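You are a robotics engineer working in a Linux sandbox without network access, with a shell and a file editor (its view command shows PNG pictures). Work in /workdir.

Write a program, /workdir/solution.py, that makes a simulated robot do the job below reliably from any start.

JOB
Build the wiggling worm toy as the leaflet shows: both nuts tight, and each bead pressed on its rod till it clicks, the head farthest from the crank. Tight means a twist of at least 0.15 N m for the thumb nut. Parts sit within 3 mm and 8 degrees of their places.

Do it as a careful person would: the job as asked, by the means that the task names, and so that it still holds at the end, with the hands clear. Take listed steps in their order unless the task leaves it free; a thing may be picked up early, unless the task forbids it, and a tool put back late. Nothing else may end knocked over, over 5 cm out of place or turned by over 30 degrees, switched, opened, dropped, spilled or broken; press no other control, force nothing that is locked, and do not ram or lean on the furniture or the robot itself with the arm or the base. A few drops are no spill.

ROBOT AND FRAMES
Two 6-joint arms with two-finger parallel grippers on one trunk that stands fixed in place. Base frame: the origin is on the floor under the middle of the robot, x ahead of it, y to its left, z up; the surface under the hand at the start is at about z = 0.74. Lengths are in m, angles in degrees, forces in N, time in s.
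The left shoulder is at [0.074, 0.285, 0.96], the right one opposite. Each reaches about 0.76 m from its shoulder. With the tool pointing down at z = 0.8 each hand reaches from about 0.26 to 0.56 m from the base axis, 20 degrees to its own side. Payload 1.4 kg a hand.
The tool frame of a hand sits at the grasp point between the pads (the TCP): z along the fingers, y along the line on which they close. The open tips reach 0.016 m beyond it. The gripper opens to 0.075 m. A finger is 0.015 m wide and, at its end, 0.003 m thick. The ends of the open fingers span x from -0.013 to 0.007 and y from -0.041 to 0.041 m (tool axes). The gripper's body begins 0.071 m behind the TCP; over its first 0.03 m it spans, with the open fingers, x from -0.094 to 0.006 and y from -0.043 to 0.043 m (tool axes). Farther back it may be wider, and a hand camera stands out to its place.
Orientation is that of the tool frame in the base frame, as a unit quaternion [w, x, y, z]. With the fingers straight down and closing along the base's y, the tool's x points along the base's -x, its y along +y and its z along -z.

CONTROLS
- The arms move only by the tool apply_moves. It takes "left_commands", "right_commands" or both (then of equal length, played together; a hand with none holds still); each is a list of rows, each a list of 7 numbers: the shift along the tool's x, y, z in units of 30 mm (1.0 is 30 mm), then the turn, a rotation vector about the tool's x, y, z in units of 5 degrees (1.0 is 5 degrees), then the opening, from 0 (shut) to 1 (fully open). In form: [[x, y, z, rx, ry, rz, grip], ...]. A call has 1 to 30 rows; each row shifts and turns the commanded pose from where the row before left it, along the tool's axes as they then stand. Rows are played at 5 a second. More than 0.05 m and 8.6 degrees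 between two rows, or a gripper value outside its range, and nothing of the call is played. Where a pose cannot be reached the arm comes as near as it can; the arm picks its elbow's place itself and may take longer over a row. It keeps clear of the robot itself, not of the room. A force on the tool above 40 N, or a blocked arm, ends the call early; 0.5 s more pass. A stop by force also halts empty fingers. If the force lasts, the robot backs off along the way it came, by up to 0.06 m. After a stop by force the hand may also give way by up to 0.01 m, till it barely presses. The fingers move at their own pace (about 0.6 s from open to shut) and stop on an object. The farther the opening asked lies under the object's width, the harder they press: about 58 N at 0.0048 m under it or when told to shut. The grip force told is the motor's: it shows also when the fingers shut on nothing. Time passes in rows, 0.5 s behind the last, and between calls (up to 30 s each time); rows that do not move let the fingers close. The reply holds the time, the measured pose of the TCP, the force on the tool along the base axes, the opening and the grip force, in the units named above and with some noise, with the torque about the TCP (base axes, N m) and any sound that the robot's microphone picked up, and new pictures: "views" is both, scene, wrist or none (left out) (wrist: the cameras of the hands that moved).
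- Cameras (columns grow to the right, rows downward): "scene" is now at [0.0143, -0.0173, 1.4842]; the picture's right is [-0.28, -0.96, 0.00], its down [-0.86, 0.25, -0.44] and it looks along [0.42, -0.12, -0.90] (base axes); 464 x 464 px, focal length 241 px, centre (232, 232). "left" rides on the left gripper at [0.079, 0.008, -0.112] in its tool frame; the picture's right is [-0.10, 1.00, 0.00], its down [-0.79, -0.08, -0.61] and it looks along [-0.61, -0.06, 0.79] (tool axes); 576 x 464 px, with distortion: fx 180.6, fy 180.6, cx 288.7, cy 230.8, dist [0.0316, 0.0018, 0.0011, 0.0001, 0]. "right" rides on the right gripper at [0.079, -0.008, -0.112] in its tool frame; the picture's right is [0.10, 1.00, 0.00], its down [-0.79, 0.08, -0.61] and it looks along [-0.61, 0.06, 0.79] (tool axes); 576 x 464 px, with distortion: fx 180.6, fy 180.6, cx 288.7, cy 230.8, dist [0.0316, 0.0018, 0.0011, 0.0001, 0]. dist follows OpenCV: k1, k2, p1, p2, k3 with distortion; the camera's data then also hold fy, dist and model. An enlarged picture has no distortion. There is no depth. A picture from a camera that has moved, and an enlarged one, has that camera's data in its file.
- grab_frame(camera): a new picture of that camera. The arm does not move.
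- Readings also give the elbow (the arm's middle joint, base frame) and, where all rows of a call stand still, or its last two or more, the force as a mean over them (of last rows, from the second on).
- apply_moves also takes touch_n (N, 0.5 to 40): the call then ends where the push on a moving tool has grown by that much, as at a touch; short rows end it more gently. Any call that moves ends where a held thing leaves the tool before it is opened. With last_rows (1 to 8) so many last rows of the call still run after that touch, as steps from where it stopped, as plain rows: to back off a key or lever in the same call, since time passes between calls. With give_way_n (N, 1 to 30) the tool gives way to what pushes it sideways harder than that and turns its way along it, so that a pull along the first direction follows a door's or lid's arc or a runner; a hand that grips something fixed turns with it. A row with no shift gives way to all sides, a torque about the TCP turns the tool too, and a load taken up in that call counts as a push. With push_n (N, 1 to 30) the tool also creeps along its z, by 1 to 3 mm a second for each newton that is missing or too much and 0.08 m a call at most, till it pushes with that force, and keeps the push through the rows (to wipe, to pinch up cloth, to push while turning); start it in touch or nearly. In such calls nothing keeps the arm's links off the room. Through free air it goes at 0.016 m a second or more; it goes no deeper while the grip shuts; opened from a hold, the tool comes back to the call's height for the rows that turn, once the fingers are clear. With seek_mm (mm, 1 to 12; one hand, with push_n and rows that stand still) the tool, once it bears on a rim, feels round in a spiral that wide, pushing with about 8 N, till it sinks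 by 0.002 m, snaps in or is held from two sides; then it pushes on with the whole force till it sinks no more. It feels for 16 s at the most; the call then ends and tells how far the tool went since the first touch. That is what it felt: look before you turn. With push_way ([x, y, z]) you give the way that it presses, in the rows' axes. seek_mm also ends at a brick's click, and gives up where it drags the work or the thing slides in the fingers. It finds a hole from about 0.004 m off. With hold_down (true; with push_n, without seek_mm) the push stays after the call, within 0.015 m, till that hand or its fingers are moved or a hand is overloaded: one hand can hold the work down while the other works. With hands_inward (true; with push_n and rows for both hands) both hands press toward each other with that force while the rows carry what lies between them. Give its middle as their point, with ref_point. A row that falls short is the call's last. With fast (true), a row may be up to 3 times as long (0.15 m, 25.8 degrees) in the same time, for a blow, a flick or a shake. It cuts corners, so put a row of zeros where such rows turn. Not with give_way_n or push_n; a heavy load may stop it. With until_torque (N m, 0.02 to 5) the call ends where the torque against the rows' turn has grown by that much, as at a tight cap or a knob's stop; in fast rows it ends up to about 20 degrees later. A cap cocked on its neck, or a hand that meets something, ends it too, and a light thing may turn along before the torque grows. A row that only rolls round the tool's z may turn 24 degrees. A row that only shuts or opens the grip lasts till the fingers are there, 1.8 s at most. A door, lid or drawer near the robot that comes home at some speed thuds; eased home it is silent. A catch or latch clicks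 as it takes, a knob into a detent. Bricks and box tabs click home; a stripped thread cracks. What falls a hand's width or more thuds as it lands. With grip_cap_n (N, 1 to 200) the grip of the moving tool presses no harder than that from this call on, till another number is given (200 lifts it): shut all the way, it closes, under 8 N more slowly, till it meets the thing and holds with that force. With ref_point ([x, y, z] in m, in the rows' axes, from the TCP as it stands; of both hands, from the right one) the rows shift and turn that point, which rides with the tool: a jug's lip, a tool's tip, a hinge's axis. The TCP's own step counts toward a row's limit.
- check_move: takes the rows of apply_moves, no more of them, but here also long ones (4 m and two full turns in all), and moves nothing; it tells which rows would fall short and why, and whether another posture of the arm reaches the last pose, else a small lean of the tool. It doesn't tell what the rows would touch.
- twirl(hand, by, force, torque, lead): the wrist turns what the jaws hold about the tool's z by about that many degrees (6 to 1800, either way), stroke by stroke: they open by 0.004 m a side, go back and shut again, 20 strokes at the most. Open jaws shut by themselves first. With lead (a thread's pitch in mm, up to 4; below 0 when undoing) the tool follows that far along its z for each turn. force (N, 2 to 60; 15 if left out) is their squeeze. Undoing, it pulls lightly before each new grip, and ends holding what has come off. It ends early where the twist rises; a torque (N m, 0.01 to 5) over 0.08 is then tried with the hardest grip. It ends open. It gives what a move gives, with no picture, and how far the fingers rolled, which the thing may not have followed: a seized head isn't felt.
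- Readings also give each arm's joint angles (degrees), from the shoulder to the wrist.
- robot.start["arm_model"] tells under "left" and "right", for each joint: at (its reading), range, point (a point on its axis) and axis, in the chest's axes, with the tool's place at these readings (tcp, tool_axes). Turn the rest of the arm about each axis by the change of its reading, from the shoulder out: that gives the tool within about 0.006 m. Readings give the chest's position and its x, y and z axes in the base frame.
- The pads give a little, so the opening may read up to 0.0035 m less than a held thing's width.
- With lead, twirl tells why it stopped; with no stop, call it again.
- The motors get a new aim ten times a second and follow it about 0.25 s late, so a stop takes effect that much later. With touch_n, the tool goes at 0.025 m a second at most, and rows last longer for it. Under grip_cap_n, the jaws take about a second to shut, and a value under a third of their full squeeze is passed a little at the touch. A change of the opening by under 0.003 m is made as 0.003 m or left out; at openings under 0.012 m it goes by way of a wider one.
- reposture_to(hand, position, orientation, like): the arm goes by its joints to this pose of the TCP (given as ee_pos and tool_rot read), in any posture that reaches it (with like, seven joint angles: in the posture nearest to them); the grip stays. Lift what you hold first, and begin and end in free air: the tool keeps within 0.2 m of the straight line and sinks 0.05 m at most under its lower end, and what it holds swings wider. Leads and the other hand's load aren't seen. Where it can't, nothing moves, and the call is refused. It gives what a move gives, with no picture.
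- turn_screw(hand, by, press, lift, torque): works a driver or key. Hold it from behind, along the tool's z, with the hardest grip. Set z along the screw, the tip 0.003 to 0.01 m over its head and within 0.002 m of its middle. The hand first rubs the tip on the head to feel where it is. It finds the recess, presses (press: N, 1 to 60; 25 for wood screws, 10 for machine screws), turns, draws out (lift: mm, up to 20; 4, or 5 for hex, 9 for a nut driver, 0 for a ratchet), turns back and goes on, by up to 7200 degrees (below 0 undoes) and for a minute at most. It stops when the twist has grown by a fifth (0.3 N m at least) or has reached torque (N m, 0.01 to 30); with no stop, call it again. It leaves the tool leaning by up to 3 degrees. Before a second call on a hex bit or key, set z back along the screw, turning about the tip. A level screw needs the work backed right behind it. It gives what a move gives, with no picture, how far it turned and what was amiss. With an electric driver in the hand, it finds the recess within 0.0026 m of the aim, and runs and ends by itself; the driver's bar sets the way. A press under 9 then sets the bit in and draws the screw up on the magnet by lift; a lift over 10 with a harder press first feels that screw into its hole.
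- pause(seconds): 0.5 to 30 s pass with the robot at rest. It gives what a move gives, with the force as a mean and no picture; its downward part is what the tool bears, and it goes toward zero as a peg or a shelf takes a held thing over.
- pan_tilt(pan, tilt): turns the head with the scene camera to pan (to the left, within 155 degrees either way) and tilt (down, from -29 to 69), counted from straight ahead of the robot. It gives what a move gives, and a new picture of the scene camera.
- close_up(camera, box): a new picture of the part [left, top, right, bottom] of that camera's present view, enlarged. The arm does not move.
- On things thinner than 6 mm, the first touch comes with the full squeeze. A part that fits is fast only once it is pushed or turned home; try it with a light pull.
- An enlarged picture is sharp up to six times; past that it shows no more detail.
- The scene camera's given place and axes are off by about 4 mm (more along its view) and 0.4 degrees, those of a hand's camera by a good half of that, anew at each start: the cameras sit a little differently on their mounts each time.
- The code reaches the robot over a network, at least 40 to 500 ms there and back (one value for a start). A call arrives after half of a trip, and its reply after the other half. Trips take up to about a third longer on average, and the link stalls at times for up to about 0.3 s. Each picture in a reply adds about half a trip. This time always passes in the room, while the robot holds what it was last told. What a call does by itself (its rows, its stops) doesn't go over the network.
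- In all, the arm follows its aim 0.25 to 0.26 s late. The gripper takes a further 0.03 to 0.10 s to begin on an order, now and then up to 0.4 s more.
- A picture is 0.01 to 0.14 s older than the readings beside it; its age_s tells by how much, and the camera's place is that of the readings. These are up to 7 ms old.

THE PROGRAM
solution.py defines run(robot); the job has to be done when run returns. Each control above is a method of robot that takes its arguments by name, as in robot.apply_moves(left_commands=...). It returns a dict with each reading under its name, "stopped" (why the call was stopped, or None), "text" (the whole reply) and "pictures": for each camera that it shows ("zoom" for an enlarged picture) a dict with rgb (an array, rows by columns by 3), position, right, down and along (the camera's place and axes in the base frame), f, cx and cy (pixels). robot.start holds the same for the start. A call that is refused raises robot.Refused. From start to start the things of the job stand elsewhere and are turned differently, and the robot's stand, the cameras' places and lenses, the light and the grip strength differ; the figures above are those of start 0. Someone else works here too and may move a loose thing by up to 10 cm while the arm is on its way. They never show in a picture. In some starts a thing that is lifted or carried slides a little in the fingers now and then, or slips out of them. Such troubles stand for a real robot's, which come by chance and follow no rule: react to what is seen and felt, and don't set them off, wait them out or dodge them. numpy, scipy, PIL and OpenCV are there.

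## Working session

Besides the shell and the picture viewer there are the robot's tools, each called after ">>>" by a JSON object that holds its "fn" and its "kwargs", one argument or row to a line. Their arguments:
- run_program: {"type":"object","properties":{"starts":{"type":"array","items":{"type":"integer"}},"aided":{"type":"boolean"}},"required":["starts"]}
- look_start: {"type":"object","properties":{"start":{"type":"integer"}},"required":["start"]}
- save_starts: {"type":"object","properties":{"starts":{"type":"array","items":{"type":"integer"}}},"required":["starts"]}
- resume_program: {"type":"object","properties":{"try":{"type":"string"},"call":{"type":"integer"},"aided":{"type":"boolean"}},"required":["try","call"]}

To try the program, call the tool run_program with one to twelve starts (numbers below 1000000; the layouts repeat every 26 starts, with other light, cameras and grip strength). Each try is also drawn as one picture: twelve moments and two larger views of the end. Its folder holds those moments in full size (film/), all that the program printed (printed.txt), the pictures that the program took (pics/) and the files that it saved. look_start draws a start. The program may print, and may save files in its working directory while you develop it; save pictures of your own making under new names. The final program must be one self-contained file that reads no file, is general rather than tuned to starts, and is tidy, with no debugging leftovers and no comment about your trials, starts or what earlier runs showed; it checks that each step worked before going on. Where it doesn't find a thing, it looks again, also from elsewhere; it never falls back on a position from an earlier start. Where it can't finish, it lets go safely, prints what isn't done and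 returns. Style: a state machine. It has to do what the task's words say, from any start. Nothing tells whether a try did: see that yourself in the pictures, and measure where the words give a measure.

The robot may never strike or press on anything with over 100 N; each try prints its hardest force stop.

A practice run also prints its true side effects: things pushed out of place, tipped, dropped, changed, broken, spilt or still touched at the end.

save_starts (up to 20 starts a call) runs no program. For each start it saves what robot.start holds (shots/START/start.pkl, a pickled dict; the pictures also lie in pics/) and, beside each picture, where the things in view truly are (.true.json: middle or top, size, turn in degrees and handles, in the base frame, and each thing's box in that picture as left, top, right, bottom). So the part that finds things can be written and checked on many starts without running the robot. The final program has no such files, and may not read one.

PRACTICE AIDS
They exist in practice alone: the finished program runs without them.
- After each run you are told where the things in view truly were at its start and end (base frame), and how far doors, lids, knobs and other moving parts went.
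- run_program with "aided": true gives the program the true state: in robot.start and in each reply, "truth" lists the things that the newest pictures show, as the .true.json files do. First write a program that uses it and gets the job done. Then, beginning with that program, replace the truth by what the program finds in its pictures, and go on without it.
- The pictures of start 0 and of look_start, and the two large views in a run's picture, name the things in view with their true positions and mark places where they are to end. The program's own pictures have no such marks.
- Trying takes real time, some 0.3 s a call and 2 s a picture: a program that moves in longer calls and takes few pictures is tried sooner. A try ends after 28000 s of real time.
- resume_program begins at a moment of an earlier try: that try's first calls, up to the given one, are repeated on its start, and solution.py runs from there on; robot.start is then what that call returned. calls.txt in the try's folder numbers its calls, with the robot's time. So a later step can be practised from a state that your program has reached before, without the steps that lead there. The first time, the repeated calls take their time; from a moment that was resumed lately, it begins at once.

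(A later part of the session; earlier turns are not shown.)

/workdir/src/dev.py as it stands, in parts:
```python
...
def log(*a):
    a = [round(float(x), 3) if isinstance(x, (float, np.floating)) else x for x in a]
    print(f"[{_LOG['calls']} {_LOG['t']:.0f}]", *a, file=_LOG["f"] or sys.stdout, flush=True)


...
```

```bash
cd /workdir; for s in 96 87 79; do echo == $s; grep -h " TW" runs/029_start$s/log.txt | cut -c1-150; done
```

```text
== 96
[362 548]    TW 36 0.087 0.06 2122.0 -1.143 1.046 -1.355 3.59 -1.98 11.53 0.23 0.12 0.29 -0.2
[364 550]    TW 32 0.102 0.039 2126.0 -0.859 1.626 -1.326 2.26 -1.63 11.08 0.06 -0.02 0.236 0.262
[366 551]    TW 28 0.09 0.034 2129.0 -0.795 1.754 -1.504 1.28 -1.66 11.22 0.16 -0.02 0.221 0.504
[368 553]    TW 24 0.062 0.034 2134.0 -0.825 1.624 -1.652 0.39 -0.39 9.64 0.04 -0.13 0.213 0.433
[370 555]    TW 20 0.062 0.01 2137.0 -0.592 1.401 -1.774 2.49 -1.92 10.37 -0.03 -0.17 0.122 0.418
[372 557]    TW 16 0.111 0.021 2141.0 -0.524 1.398 -1.777 3.01 -1.88 10.05 0.13 -0.11 0.135 0.553
[374 559]    TW 12 0.2 0.032 2145.0 -0.411 1.417 -1.993 1.72 -1.88 10.72 0.06 -0.01 0.159 0.856
[376 561]    TW 8 0.221 0.051 2149.0 -0.324 1.398 -2.076 2.26 -2.27 10.33 0.15 -0.06 0.195 0.913
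[378 563]    TW 4 0.293 0.058 2153.0 -0.278 1.628 -2.334 2.45 -2.75 10.45 0.28 -0.02 0.222 0.971
[380 565]    TW 0 0.342 0.132 2156.0 -0.415 1.602 -2.478 1.85 -2.64 10.51 0.27 -0.08 0.354 1.495
[382 566]    TW -4 0.41 0.172 2158.0 -0.227 1.392 -2.6 1.83 -2.37 10.14 0.31 -0.09 0.395 1.615
[384 568]    TW -8 0.304 0.187 2159.0 0.549 1.115 -2.657 2.03 -1.49 11.02 0.09 -0.08 0.341 1.582
[386 570]    TW -12 0.305 0.185 2159.0 1.164 0.964 -2.822 0.45 -1.46 9.32 0.06 -0.19 0.336 1.453
[388 572]    TW -16 0.327 0.258 2160.0 1.169 0.918 -3.128 0.01 -1.77 8.31 0.17 -0.06 0.362 1.76
[390 574]    TW -20 0.399 2.538 2163.0 1.544 0.472 -2.878 -0.85 -1.37 8.76 0.23 -0.09 1.646 1.905
[539 852]    TW 76 0.061 -0.008 2112.0 -1.019 0.428 -2.201 4.05 0.95 9.55 0.07 0.1 0.166 0.163
[541 854]    TW 72 0.008 -0.012 2116.0 -0.924 0.242 -2.242 3.02 0.82 9.72 0.0 0.09 0.171 0.017
[543 855]    TW 68 0.064 0.004 2119.0 -1.037 0.699 -2.184 1.95 0.4 9.49 -0.01 -0.29 0.174 0.768
[545 857]    TW 64 0.015 -0.019 2123.0 -0.8 0.932 -2.051 2.77 0.44 9.93 -0.03 -0.18 0.197 0.665
[547 859]    TW 60 0.025 -0.009 2127.0 -0.717 1.076 -2.102 2.96 0.31 10.37 -0.03 -0.08 0.2 0.51
[549 861]    TW 56 0.045 -0.008 2132.0 -1.149 1.2 -2.158 4.0 0.69 9.44 -0.01 0.09 0.196 0.075
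[551 863]    TW 52 0.042 -0.006 2135.0 -1.229 1.198 -2.305 2.0 0.26 9.45 0.07 -0.08 0.191 0.54
[553 865]    TW 48 0.062 0.003 2140.0 -1.249 1.577 -1.955 3.4 0.35 9.48 -0.03 -0.01 0.201 0.329
[555 867]    TW 44 0.061 0.001 2143.0 -1.312 1.732 -2.096 2.45 0.19 10.44 0.02 -0.12 0.196 0.647
[557 869]    TW 40 0.092 -0.003 2147.0 -1.309 1.687 -2.14 0.8 -0.26 9.62 -0.06 0.01 0.207 0.674
[559 871]    TW 36 0.07 0.0 2151.0 -1.266 1.829 -2.08 0.97 0.17 10.0 -0.11 -0.1 0.225 1.062
[561 873]    TW 32 0.128 0.009 2155.0 -1.237 1.828 -2.016 3.6 0.56 9.74 0.03 0.05 0.198 0.805
[563 874]    TW 28 0.169 0.01 2158.0 -1.267 1.864 -2.051 2.06 0.08 9.66 0.01 -0.01 0.21 1.29
[565 876]    TW 24 0.258 0.02 2162.0 -1.576 1.873 -1.972 2.54 0.17 9.45 0.09 -0.03 0.191 1.358
[567 878]    TW 20 0.289 0.026 2166.0 -1.45 2.378 -2.197 2.91 -0.55 9.1 0.37 0.08 0.179 1.918
[569 880]    TW 16 0.348 0.139 2169.0 -1.362 2.101 -2.12 3.42 -0.14 9.25 0.09 0.04 0.274 2.382
[571 882]    TW 12 0.404 0.179 2173.0 -1.468 2.526 -2.241 0.7 -1.05 9.25 0.02 -0.02 0.298 2.477
[573 884]    TW 8 0.548 0.215 2176.0 -1.438 2.665 -2.055 2.88 -0.64 9.26 0.3 0.0 0.339 2.962
[575 886]    TW 4 0.187 1.964 2181.0 -1.207 1.48 -2.362 -0.89 -1.19 7.58 0.08 0.02 0.505 1.847
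== 87
[337 514]    TW 36 0.079 -0.052 2123.0 -0.334 0.905 -1.967 3.22 -2.48 10.45 0.23 0.1 0.266 0.215
[339 516]    TW 32 0.115 -0.044 2127.0 -0.448 1.078 -1.996 2.75 -2.11 10.21 0.04 -0.06 0.124 0.449
[341 518]    TW 28 0.044 -0.041 2131.0 -0.084 1.158 -1.767 1.96 -2.34 11.02 -0.04 -0.17 0.168 0.449
[343 520]    TW 24 0.046 -0.047 2135.0 -0.08 0.999 -1.617 3.16 -2.38 10.39 0.13 0.02 0.236 0.323
[345 522]    TW 20 0.121 -0.043 2139.0 -0.193 1.012 -1.569 2.09 -1.73 10.57 -0.15 -0.09 0.124 0.603
[347 524]    TW 16 0.121 -0.048 2143.0 0.231 0.949 -1.532 2.55 -1.93 10.02 -0.01 -0.09 0.25 0.671
[349 526]    TW 12 0.162 -0.034 2146.0 0.172 1.111 -1.508 3.15 -2.37 9.79 0.1 -0.18 0.126 0.954
[351 528]    TW 8 0.27 -0.052 2150.0 0.409 1.004 -1.479 2.15 -2.07 10.05 0.14 -0.03 0.303 1.147
[353 530]    TW 4 0.279 -0.025 2153.0 0.28 1.164 -1.363 2.42 -2.22 9.78 0.12 0.06 0.152 1.479
[355 532]    TW 0 0.326 -0.008 2155.0 0.832 1.193 -1.29 1.73 -1.82 10.03 0.04 -0.04 0.229 1.814
[357 534]    TW -4 0.134 0.013 2155.0 1.625 0.974 -1.398 2.1 -1.77 10.11 0.01 -0.06 0.135 0.928
[359 536]    TW -8 0.292 0.022 2155.0 2.03 0.896 -1.374 2.47 -1.86 10.01 0.08 -0.04 0.132 1.513
[361 539]    TW -12 0.363 0.041 2157.0 2.376 0.823 -1.257 2.74 -2.71 9.84 0.19 -0.06 0.157 1.746
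[363 541]    TW -16 0.374 0.108 2160.0 2.079 0.828 -1.412 2.01 -2.81 9.17 0.12 -0.03 0.176 1.851
[365 543]    TW -20 0.179 0.143 2165.0 2.253 0.638 -1.443 2.86 -2.16 10.07 0.0 0.0 0.254 0.911
[367 545]    TW -24 0.091 0.154 2169.0 2.066 0.4 -1.375 0.52 -0.88 8.38 -0.09 0.04 0.299 0.932
[369 547]    TW -28 0.173 0.156 2173.0 1.962 0.476 -1.485 -0.24 -0.88 7.77 -0.07 -0.12 0.326 1.021
[371 549]    TW -32 0.175 0.153 2177.0 1.801 0.227 -1.555 -0.91 -0.71 8.55 -0.08 0.07 0.39 1.016
[373 551]    TW -36 0.206 0.153 2180.0 1.631 0.119 -1.586 -1.31 -0.54 8.45 0.01 0.08 0.426 1.165
[375 553]    TW -40 0.15 0.159 2185.0 1.884 0.108 -1.653 0.59 -1.02 10.12 -0.14 0.02 0.437 0.956
[377 555]    TW -44 0.181 0.163 2188.0 1.445 0.142 -1.901 -2.94 -0.1 9.23 -0.12 -0.02 0.471 1.313
[379 557]    TW -48 0.193 0.173 2192.0 1.409 0.082 -1.97 -3.08 -0.24 9.32 -0.03 -0.02 0.467 1.029
[381 559]    TW -52 0.146 0.173 2197.0 1.183 0.233 -2.335 -3.57 -0.27 9.41 0.11 0.05 0.491 0.618
[383 561]    TW -56 0.194 0.182 2201.0 1.221 0.157 -2.409 -3.13 0.14 9.54 -0.12 -0.03 0.479 0.905
[385 563]    TW -60 0.233 0.19 2204.0 1.038 0.161 -2.439 -2.47 -0.48 8.83 -0.05 0.07 0.533 1.049
[387 565]    TW -64 0.283 0.175 2208.0 0.896 0.358 -2.263 -2.27 -0.91 8.56 0.06 0.06 0.643 1.38
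[389 567]    TW -68 0.239 0.197 2212.0 0.645 0.365 -2.448 -3.66 -0.12 9.51 0.04 -0.02 0.586 0.892
[391 569]    TW -72 0.242 0.213 2216.0 0.427 0.366 -2.579 -4.11 0.01 9.01 -0.04 -0.06 0.589 1.169
[393 571]    TW -76 0.212 0.207 2220.0 0.315 0.209 -2.523 -4.15 -0.3 9.42 -0.03 0.1 0.628 1.08
[395 573]    TW -80 0.252 0.21 2224.0 0.038 0.313 -2.647 -3.91 -0.37 8.67 0.07 0.05 0.592 1.162
[409 587]    TW 36 0.157 0.026 2227.0 -0.23 0.837 -2.163 2.83 -2.34 10.82 -0.03 -0.07 0.108 1.154
[411 589]    TW 32 0.19 0.061 2231.0 -0.311 0.993 -2.082 1.01 -1.71 10.43 0.07 -0.07 0.173 1.352
[413 591]    TW 28 0.112 0.079 2234.0 -0.383 0.916 -2.056 1.52 -1.84 10.62 -0.12 -0.1 0.211 1.327
[415 593]    TW 24 0.154 0.088 2238.0 -0.347 1.107 -2.013 1.72 -2.39 11.43 -0.13 -0.05 0.24 1.485
[417 595]    TW 20 0.182 0.1 2242.0 -0.285 1.067 -1.901 1.43 -2.06 10.61 0.02 -0.15 0.233 1.529
[419 597]    TW 16 0.194 0.14 2246.0 -0.231 0.888 -1.987 1.66 -2.34 10.93 -0.07 -0.08 0.236 1.584
[421 600]    TW 12 0.161 0.145 2250.0 -0.152 0.812 -1.861 1.47 -1.96 10.35 -0.14 -0.07 0.209 1.399
[423 602]    TW 8 0.221 0.173 2254.0 -0.125 0.829 -1.874 0.91 -2.11 11.66 0.0 -0.03 0.287 1.725
[425 604]    TW 4 0.264 0.195 2258.0 -0.217 0.943 -1.851 -1.14 -0.69 10.66 -0.05 -0.08 0.295 1.696
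[427 606]    TW 0 0.207 0.22 2261.0 0.123 0.943 -1.637 0.48 -1.51 11.29 -0.06 -0.04 0.364 1.781
[429 608]    TW -4 0.22 0.248 2265.0 0.09 0.96 -1.526 1.31 -2.15 10.88 -0.07 -0.05 0.378 1.969
[431 610]    TW -8 0.257 0.291 2269.0 -0.113 1.005 -1.742 -0.45 -1.17 9.93 0.02 -0.05 0.431 1.677
[433 612]    TW -12 0.258 0.314 2273.0 0.052 0.925 -1.663 1.3 -2.02 11.08 -0.08 0.15 0.499 2.027
[435 614]    TW -16 0.318 0.335 2277.0 0.122 1.194 -1.711 0.94 -2.03 10.69 0.1 -0.02 0.514 1.948
[437 616]    TW -20 0.295 0.345 2280.0 0.094 1.134 -1.712 1.19 -1.68 11.08 0.0 0.0 0.545 2.11
[439 618]    TW -24 0.319 0.363 2284.0 -0.258 1.248 -1.64 -1.5 -0.85 9.6 -0.04 -0.02 0.552 2.13
[441 620]    TW -28 0.334 2.162 2289.0 -0.008 0.976 -1.804 -2.16 -0.9 9.78 -0.03 -0.08 1.356 1.815
[592 897]    TW 66 0.077 0.011 2121.0 0.321 0.348 -1.662 2.65 0.84 9.4 -0.07 -0.1 0.064 0.729
[594 899]    TW 62 0.068 0.025 2125.0 0.589 0.82 -1.94 3.37 0.44 9.59 0.05 0.09 0.093 0.382
[596 901]    TW 58 0.054 0.023 2129.0 0.622 1.147 -1.973 2.22 0.46 9.22 -0.02 -0.16 0.113 0.802
[598 903]    TW 54 0.033 0.025 2133.0 0.268 1.648 -1.817 2.84 0.36 9.61 -0.07 -0.08 0.133 0.776
[600 905]    TW 50 0.032 0.03 2137.0 0.263 1.967 -1.751 3.25 0.31 9.14 -0.04 -0.06 0.149 0.859
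[602 907]    TW 46 0.011 0.03 2141.0 0.311 1.695 -1.686 1.69 0.1 8.56 0.06 0.08 0.185 0.728
[604 910]    TW 42 0.032 0.031 2145.0 0.544 1.443 -1.617 2.57 0.46 9.13 -0.05 -0.15 0.188 0.813
[606 912]    TW 38 0.04 0.038 2149.0 0.501 1.534 -1.631 3.06 0.93 9.05 -0.12 -0.09 0.22 0.728
[608 914]    TW 34 0.069 0.033 2153.0 0.549 1.634 -1.556 2.47 0.84 8.88 -0.05 -0.13 0.242 0.771
[610 916]    TW 30 0.09 0.04 2156.0 0.391 1.411 -1.761 0.16 0.11 8.13 -0.09 -0.09 0.289 1.084
[612 918]    TW 26 0.141 0.036 2160.0 0.364 1.447 -1.754 1.12 -0.18 8.32 -0.03 -0.12 0.3 1.111
[614 920]    TW 22 0.2 0.046 2164.0 0.288 1.526 -1.761 0.14 -0.04 8.33 -0.01 -0.11 0.336 1.774
[616 922]    TW 18 0.257 0.055 2167.0 0.474 2.061 -1.65 2.76 0.19 8.58 -0.07 -0.13 0.373 1.983
[618 924]    TW 14 0.257 0.09 2170.0 0.573 1.613 -1.749 3.3 0.32 8.84 -0.25 -0.09 0.462 2.449
[620 926]    TW 10 0.348 0.093 2171.0 0.432 1.77 -1.724 2.11 -0.05 8.06 0.08 0.02 0.476 2.216
[622 928]    TW 6 0.301 0.104 2172.0 0.305 1.927 -1.89 0.87 -0.69 6.44 -0.09 -0.11 0.539 1.897
[624 930]    TW 2 0.139 0.093 2175.0 0.599 1.008 -1.956 0.64 0.14 7.66 -0.26 -0.07 0.62 1.351
[626 932]    TW -2 0.138 0.126 2179.0 0.665 0.982 -1.932 1.19 0.37 7.39 0.01 0.11 0.656 1.534
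[628 934]    TW -6 0.174 0.122 2182.0 0.351 1.585 -2.384 -1.61 -0.48 8.06 0.11 0.06 0.757 1.827
[630 936]    TW -10 0.166 0.156 2186.0 0.303 1.823 -2.532 -1.54 -0.73 9.01 -0.02 0.07 0.783 1.52
[632 938]    TW -14 0.186 0.161 2190.0 0.382 2.046 -2.479 -1.21 -0.88 8.34 0.04 0.04 0.82 1.205
[634 940]    TW -18 0.182 0.181 2193.0 0.552 1.354 -2.536 -0.28 -0.33 8.17 0.05 0.05 0.891 1.601
[636 942]    TW -22 0.177 0.208 2197.0 0.291 1.975 -2.578 -1.31 -0.95 7.6 -0.07 0.07 1.004 1.618
[638 944]    TW -26 0.133 0.221 2201.0 0.295 1.691 -2.688 -2.9 -1.16 8.33 -0.27 0.09 1.041 1.445
[640 946]    TW -30 0.256 0.219 2204.0 0.27 2.032 -2.632 -0.98 -0.97 7.67 0.15 -0.02 1.046 1.661
[642 948]    TW -34 0.265 0.264 2208.0 0.264 1.015 -2.771 -1.34 -0.38 7.44 -0.09 0.17 1.22 1.923
[644 950]    TW -38 0.237 0.275 2211.0 -0.013 1.174 -2.892 -1.63 -0.64 7.97 -0.25 0.19 1.283 1.935
[646 952]    TW -42 0.282 0.27 2215.0 0.107 1.199 -2.819 -0.25 -0.52 8.77 0.03 0.01 1.232 1.782
[648 954]    TW -46 0.206 0.29 2219.0 -0.286 1.851 -3.128 -2.89 -1.3 8.35 -0.17 0.0 1.323 1.674
[650 956]    TW -50 0.19 0.327 2223.0 -0.174 1.508 -3.072 -1.82 -0.82 8.01 -0.15 0.22 1.49 2.036
[664 970]    TW 66 0.415 0.043 2223.0 0.168 0.944 -1.991 1.84 -0.55 9.26 0.0 0.09 0.274 3.059
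[666 972]    TW 62 0.537 3.623 2227.0 0.266 0.762 -1.958 3.21 -0.33 9.7 0.23 0.26 0.217 2.814
== 79
[300 503]    TW 26 0.069 -0.11 2110.0 -5.042 -1.251 -2.509 1.53 -2.97 11.51 0.18 0.13 0.397 -0.509
[302 505]    TW 22 0.042 -0.102 2114.0 -5.784 -1.685 -2.676 0.53 -2.34 11.78 0.06 0.04 0.339 -0.193
[304 508]    TW 18 0.028 -0.088 2118.0 -6.873 -2.121 -2.849 0.92 -2.51 11.81 0.11 0.04 0.292 -0.656
[306 510]    TW 14 0.036 -0.097 2122.0 -7.165 -2.17 -2.977 0.52 -2.32 11.26 -0.08 -0.12 0.28 -0.165
[308 512]    TW 10 0.002 -0.085 2126.0 -8.207 -2.205 -2.922 -0.85 -1.3 11.09 0.02 0.09 0.266 -0.604
[310 515]    TW 6 0.051 -0.094 2130.0 -9.15 -3.025 -3.269 0.96 -3.01 11.45 0.19 0.06 0.316 -1.041
[312 517]    TW 2 0.07 -0.09 2134.0 -9.658 -3.033 -3.457 1.29 -3.53 11.41 0.15 0.07 0.329 -0.986
[314 520]    TW -2 0.042 -0.08 2138.0 -10.166 -3.244 -3.491 1.64 -3.51 11.73 0.23 -0.11 0.344 -1.048
[316 522]    TW -6 0.101 -0.062 2142.0 -10.588 -3.364 -3.809 1.19 -3.44 11.17 0.29 0.05 0.389 -1.001
[318 524]    TW -10 0.05 -0.071 2145.0 -10.437 -2.996 -3.596 -0.6 -2.34 11.45 0.19 -0.11 0.359 -0.924
[320 527]    TW -14 0.094 -0.051 2149.0 -10.498 -2.937 -3.642 0.12 -2.49 10.88 0.09 -0.12 0.384 -0.645
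[322 529]    TW -18 0.064 -0.015 2153.0 -10.562 -2.666 -3.955 -1.64 -1.97 10.33 0.21 -0.21 0.434 -0.847
[324 531]    TW -22 0.083 0.025 2157.0 -10.452 -2.64 -3.849 -2.58 -1.22 9.77 0.41 0.12 0.578 -0.624
[326 534]    TW -26 0.172 0.049 2160.0 -10.32 -2.364 -3.917 -0.49 -2.47 10.1 0.43 0.09 0.654 -0.419
[328 536]    TW -30 0.21 0.127 2164.0 -9.967 -2.224 -3.81 -2.01 -1.62 9.75 0.29 -0.03 0.704 -0.113
[330 538]    TW -34 0.331 0.251 2167.0 -9.853 -2.236 -3.892 0.66 -3.29 11.31 0.51 0.09 0.833 0.414
[332 541]    TW -38 0.292 0.517 2170.0 -9.371 -1.878 -3.868 -2.49 -0.92 9.74 0.26 0.12 1.053 1.02
[334 543]    TW -42 0.326 3.453 2174.0 -8.853 -1.393 -3.99 -4.8 0.6 9.83 0.14 -0.14 3.042 1.235
[484 850]    TW 66 0.014 0.016 2115.0 -0.301 0.511 -0.954 1.95 0.1 9.25 -0.01 -0.01 0.111 0.307
[486 853]    TW 62 0.056 0.023 2119.0 -0.29 0.191 -0.882 3.21 0.32 9.73 0.05 0.08 0.114 0.612
[488 855]    TW 58 0.079 0.003 2123.0 -0.511 0.803 -0.932 -0.26 0.23 8.83 -0.07 -0.12 0.098 0.464
[490 858]    TW 54 0.091 0.005 2127.0 -0.393 1.036 -0.818 0.89 0.13 8.65 -0.13 -0.37 0.173 0.665
[492 860]    TW 50 0.041 -0.004 2131.0 -0.448 1.107 -0.889 1.2 0.11 9.74 -0.06 -0.24 0.202 0.465
[494 862]    TW 46 -0.039 -0.01 2135.0 -0.532 1.173 -0.835 2.78 0.41 9.04 -0.17 -0.09 0.211 0.598
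[496 864]    TW 42 0.042 -0.01 2139.0 -0.7 0.62 -0.864 2.48 0.46 9.56 -0.08 -0.01 0.231 0.414
[498 867]    TW 38 0.06 -0.018 2143.0 -0.752 0.853 -0.839 0.31 0.19 8.7 -0.08 -0.16 0.264 0.513
[500 869]    TW 34 0.08 -0.026 2147.0 -0.733 0.807 -0.838 0.03 0.12 7.86 -0.11 -0.28 0.349 0.557
[502 872]    TW 30 0.078 -0.037 2151.0 -0.65 0.562 -0.836 0.09 0.58 8.3 -0.25 -0.31 0.475 0.674
[504 874]    TW 26 0.129 -0.05 2155.0 -0.679 0.972 -1.012 2.3 0.4 8.65 -0.11 -0.12 0.52 0.693
[506 876]    TW 22 0.1 -0.052 2159.0 -0.686 0.656 -1.07 -0.25 0.08 8.77 -0.28 -0.08 0.547 0.975
[508 878]    TW 18 0.14 -0.045 2163.0 -0.573 1.055 -0.972 0.28 0.13 8.15 -0.17 -0.12 0.562 1.164
[510 881]    TW 14 0.229 -0.039 2166.0 -0.53 0.618 -0.974 0.2 0.3 8.61 -0.24 -0.14 0.599 1.859
[512 883]    TW 10 0.321 -0.021 2170.0 -0.641 0.924 -1.001 0.15 -0.32 7.65 -0.04 -0.06 0.574 1.981
[514 886]    TW 6 0.332 0.024 2173.0 -0.63 0.653 -0.98 -0.61 -0.53 7.82 -0.11 -0.11 0.571 2.37
[516 888]    TW 2 0.442 0.482 2177.0 -0.721 0.654 -1.009 1.09 -0.64 8.55 0.31 -0.15 0.761 2.874
[518 890]    TW -2 0.411 1.871 2180.0 -0.607 0.427 -0.913 0.61 -0.43 7.7 -0.04 -0.15 1.092 2.922
```

```bash
cd /workdir; cat > tools/t.py <<'E'
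import re,glob,numpy as np,cv2
W,H=500,230
panels=[]
for f in sorted(glob.glob('runs/029_start*/log.txt')):
    series=[];last=None
    for l in open(f):
        m=re.match(r'\[(\d+) (\d+)\]\s+TW (.*)',l)
        if not m: continue
        n=int(m[1]); v=[float(x) for x in m[3].split()]
        if last is None or n-last>60: series.append([])
        last=n; series[-1].append(v)
    for k,s in enumerate(series):
        s=np.array(s); im=np.full((H,W,3),255,np.uint8)
        X=lambda a:int((a-2100)/220*W); Y=lambda t:int(H-20-t/0.7*(H-20))
        for a in range(2100,2320,20): cv2.line(im,(X(a),0),(X(a),H),(225,225,225) if a!=2160 else (150,150,150)); cv2.putText(im,str(a-2160),(X(a),H-4),0,.35,(0,0,0))
        for t in (0,.15,.3,.45,.6): cv2.line(im,(0,Y(t)),(W,Y(t)),(200,200,200)); cv2.putText(im,str(t),(0,Y(t)),0,.35,(0,0,0))
        for a,b in zip(s,s[1:]): cv2.line(im,(X(a[3]),Y(a[1])),(X(b[3]),Y(b[1])),(200,0,0) if b[0]<a[0] else (0,0,255))
        for a in s: cv2.circle(im,(X(a[3]),Y(a[1])),2,(0,0,0) if a[2]<1 else (0,0,255),-1)
        cv2.putText(im,f.split('/')[1]+' nut%d'%k,(150,15),0,.5,(0,0,0)); cv2.rectangle(im,(0,0),(W-1,H-1),(0,0,0))
        panels.append(im)
while len(panels)%3: panels.append(panels[0]*0)
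cv2.imwrite('v/a.png',np.vstack([np.hstack(panels[i:i+3]) for i in range(0,len(panels),3)]))
E
python3 tools/t.py; cat src/dev.py | sed -n 1,75p
```

```text
import os, pickle, sys, time
np.set_printoptions(precision=2, suppress=True, linewidth=200, legacy="1.25")
_LOG = {"f": None, "n": 0, "calls": 0, "t": 0.0, "truth": None}


def log(*a):
    a = [round(float(x), 3) if isinstance(x, (float, np.floating)) else x for x in a]
    print(f"[{_LOG['calls']} {_LOG['t']:.0f}]", *a, file=_LOG["f"] or sys.stdout, flush=True)


class Spy:
    def __init__(self, robot):
        self._r = robot
        _LOG["f"] = open("log.txt", "w")
        _LOG["truth"] = robot.start.get("truth")
        os.makedirs("dbg", exist_ok=True)

    def __getattr__(self, name):
        f = getattr(self._r, name)
        if name in ("start", "Refused"):
            return f

        def call(**kw):
            r = f(**kw)
            _LOG["calls"] += 1
            _LOG["t"] = r.get("t", _LOG["t"])
            if r.get("truth"):
                _LOG["truth"] = r["truth"]
                for t in r["truth"]:
                    if t["name"] == "thumb nut" and 0.84 < t["centre"][2] < 0.856:
                        nuts = _LOG.setdefault("nuts", [])
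                        n = next((n for n in nuts if norm(n[0] - t["centre"]) < 0.05), None)
                        if n is None:
                            nuts.append([np.array(t["centre"]), t["yaw"], 0.0])
                        else:
                            n[1], n[2] = t["yaw"], n[2] + wrap(n[1] - t["yaw"])
            known = ("t:", "stops so far", "left_", "right_", "chest", "head pan", "left joints", "right joints")
            extra = [l for l in r["text"].splitlines() if not l.startswith(known)]
            if extra and name not in ("close_up", "pan_tilt", "grab_frame"):
                log("   TEXT", " | ".join(extra)[:400])
            return r
        return call


def dbg(tag, views, fit=None, pts=None, **extra):
    """Saves views (with poses) for offline work."""
    views = views if isinstance(views, (list, tuple)) else [views]
    if _LOG["f"] is None:
        return
    out = []
    for v in views:
        marks = None
        if fit is not None and getattr(fit, "count", 0):
            k = 0
            for w, rows, found in fit.marks:
                if w is v:
                    marks = (found, fit.good[k:k + len(rows)])
                k += len(rows)
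        out.append(dict(jpg=cv2.imencode(".jpg", v.rgb[..., ::-1], [cv2.IMWRITE_JPEG_QUALITY, 96, cv2.IMWRITE_JPEG_SAMPLING_FACTOR, cv2.IMWRITE_JPEG_SAMPLING_FACTOR_444])[1], f=v.f, c=v.c, R=v.pose.R, p=v.pose.p,
                        blocked=np.packbits(v.blocked > 0.5), marks=marks, pts=pts))
    extra = {k: (v.R, v.p) if isinstance(v, Pose) else v for k, v in extra.items()}
    pickle.dump((out, extra), open(f"dbg/{_LOG['calls']:04d}_{tag}.pkl", "wb"))


def truth_near(p):
    T = _LOG["truth"]
    if not T:
        return None
    t = min(T, key=lambda t: norm(np.array(t["centre"]) - p))
    return t["name"], (np.array(t["centre"]) - p) * 1e3, {k: v for k, v in t.items() if k in ("yaw", "tilt", "turn")}


def truth_now(arm, p):
```

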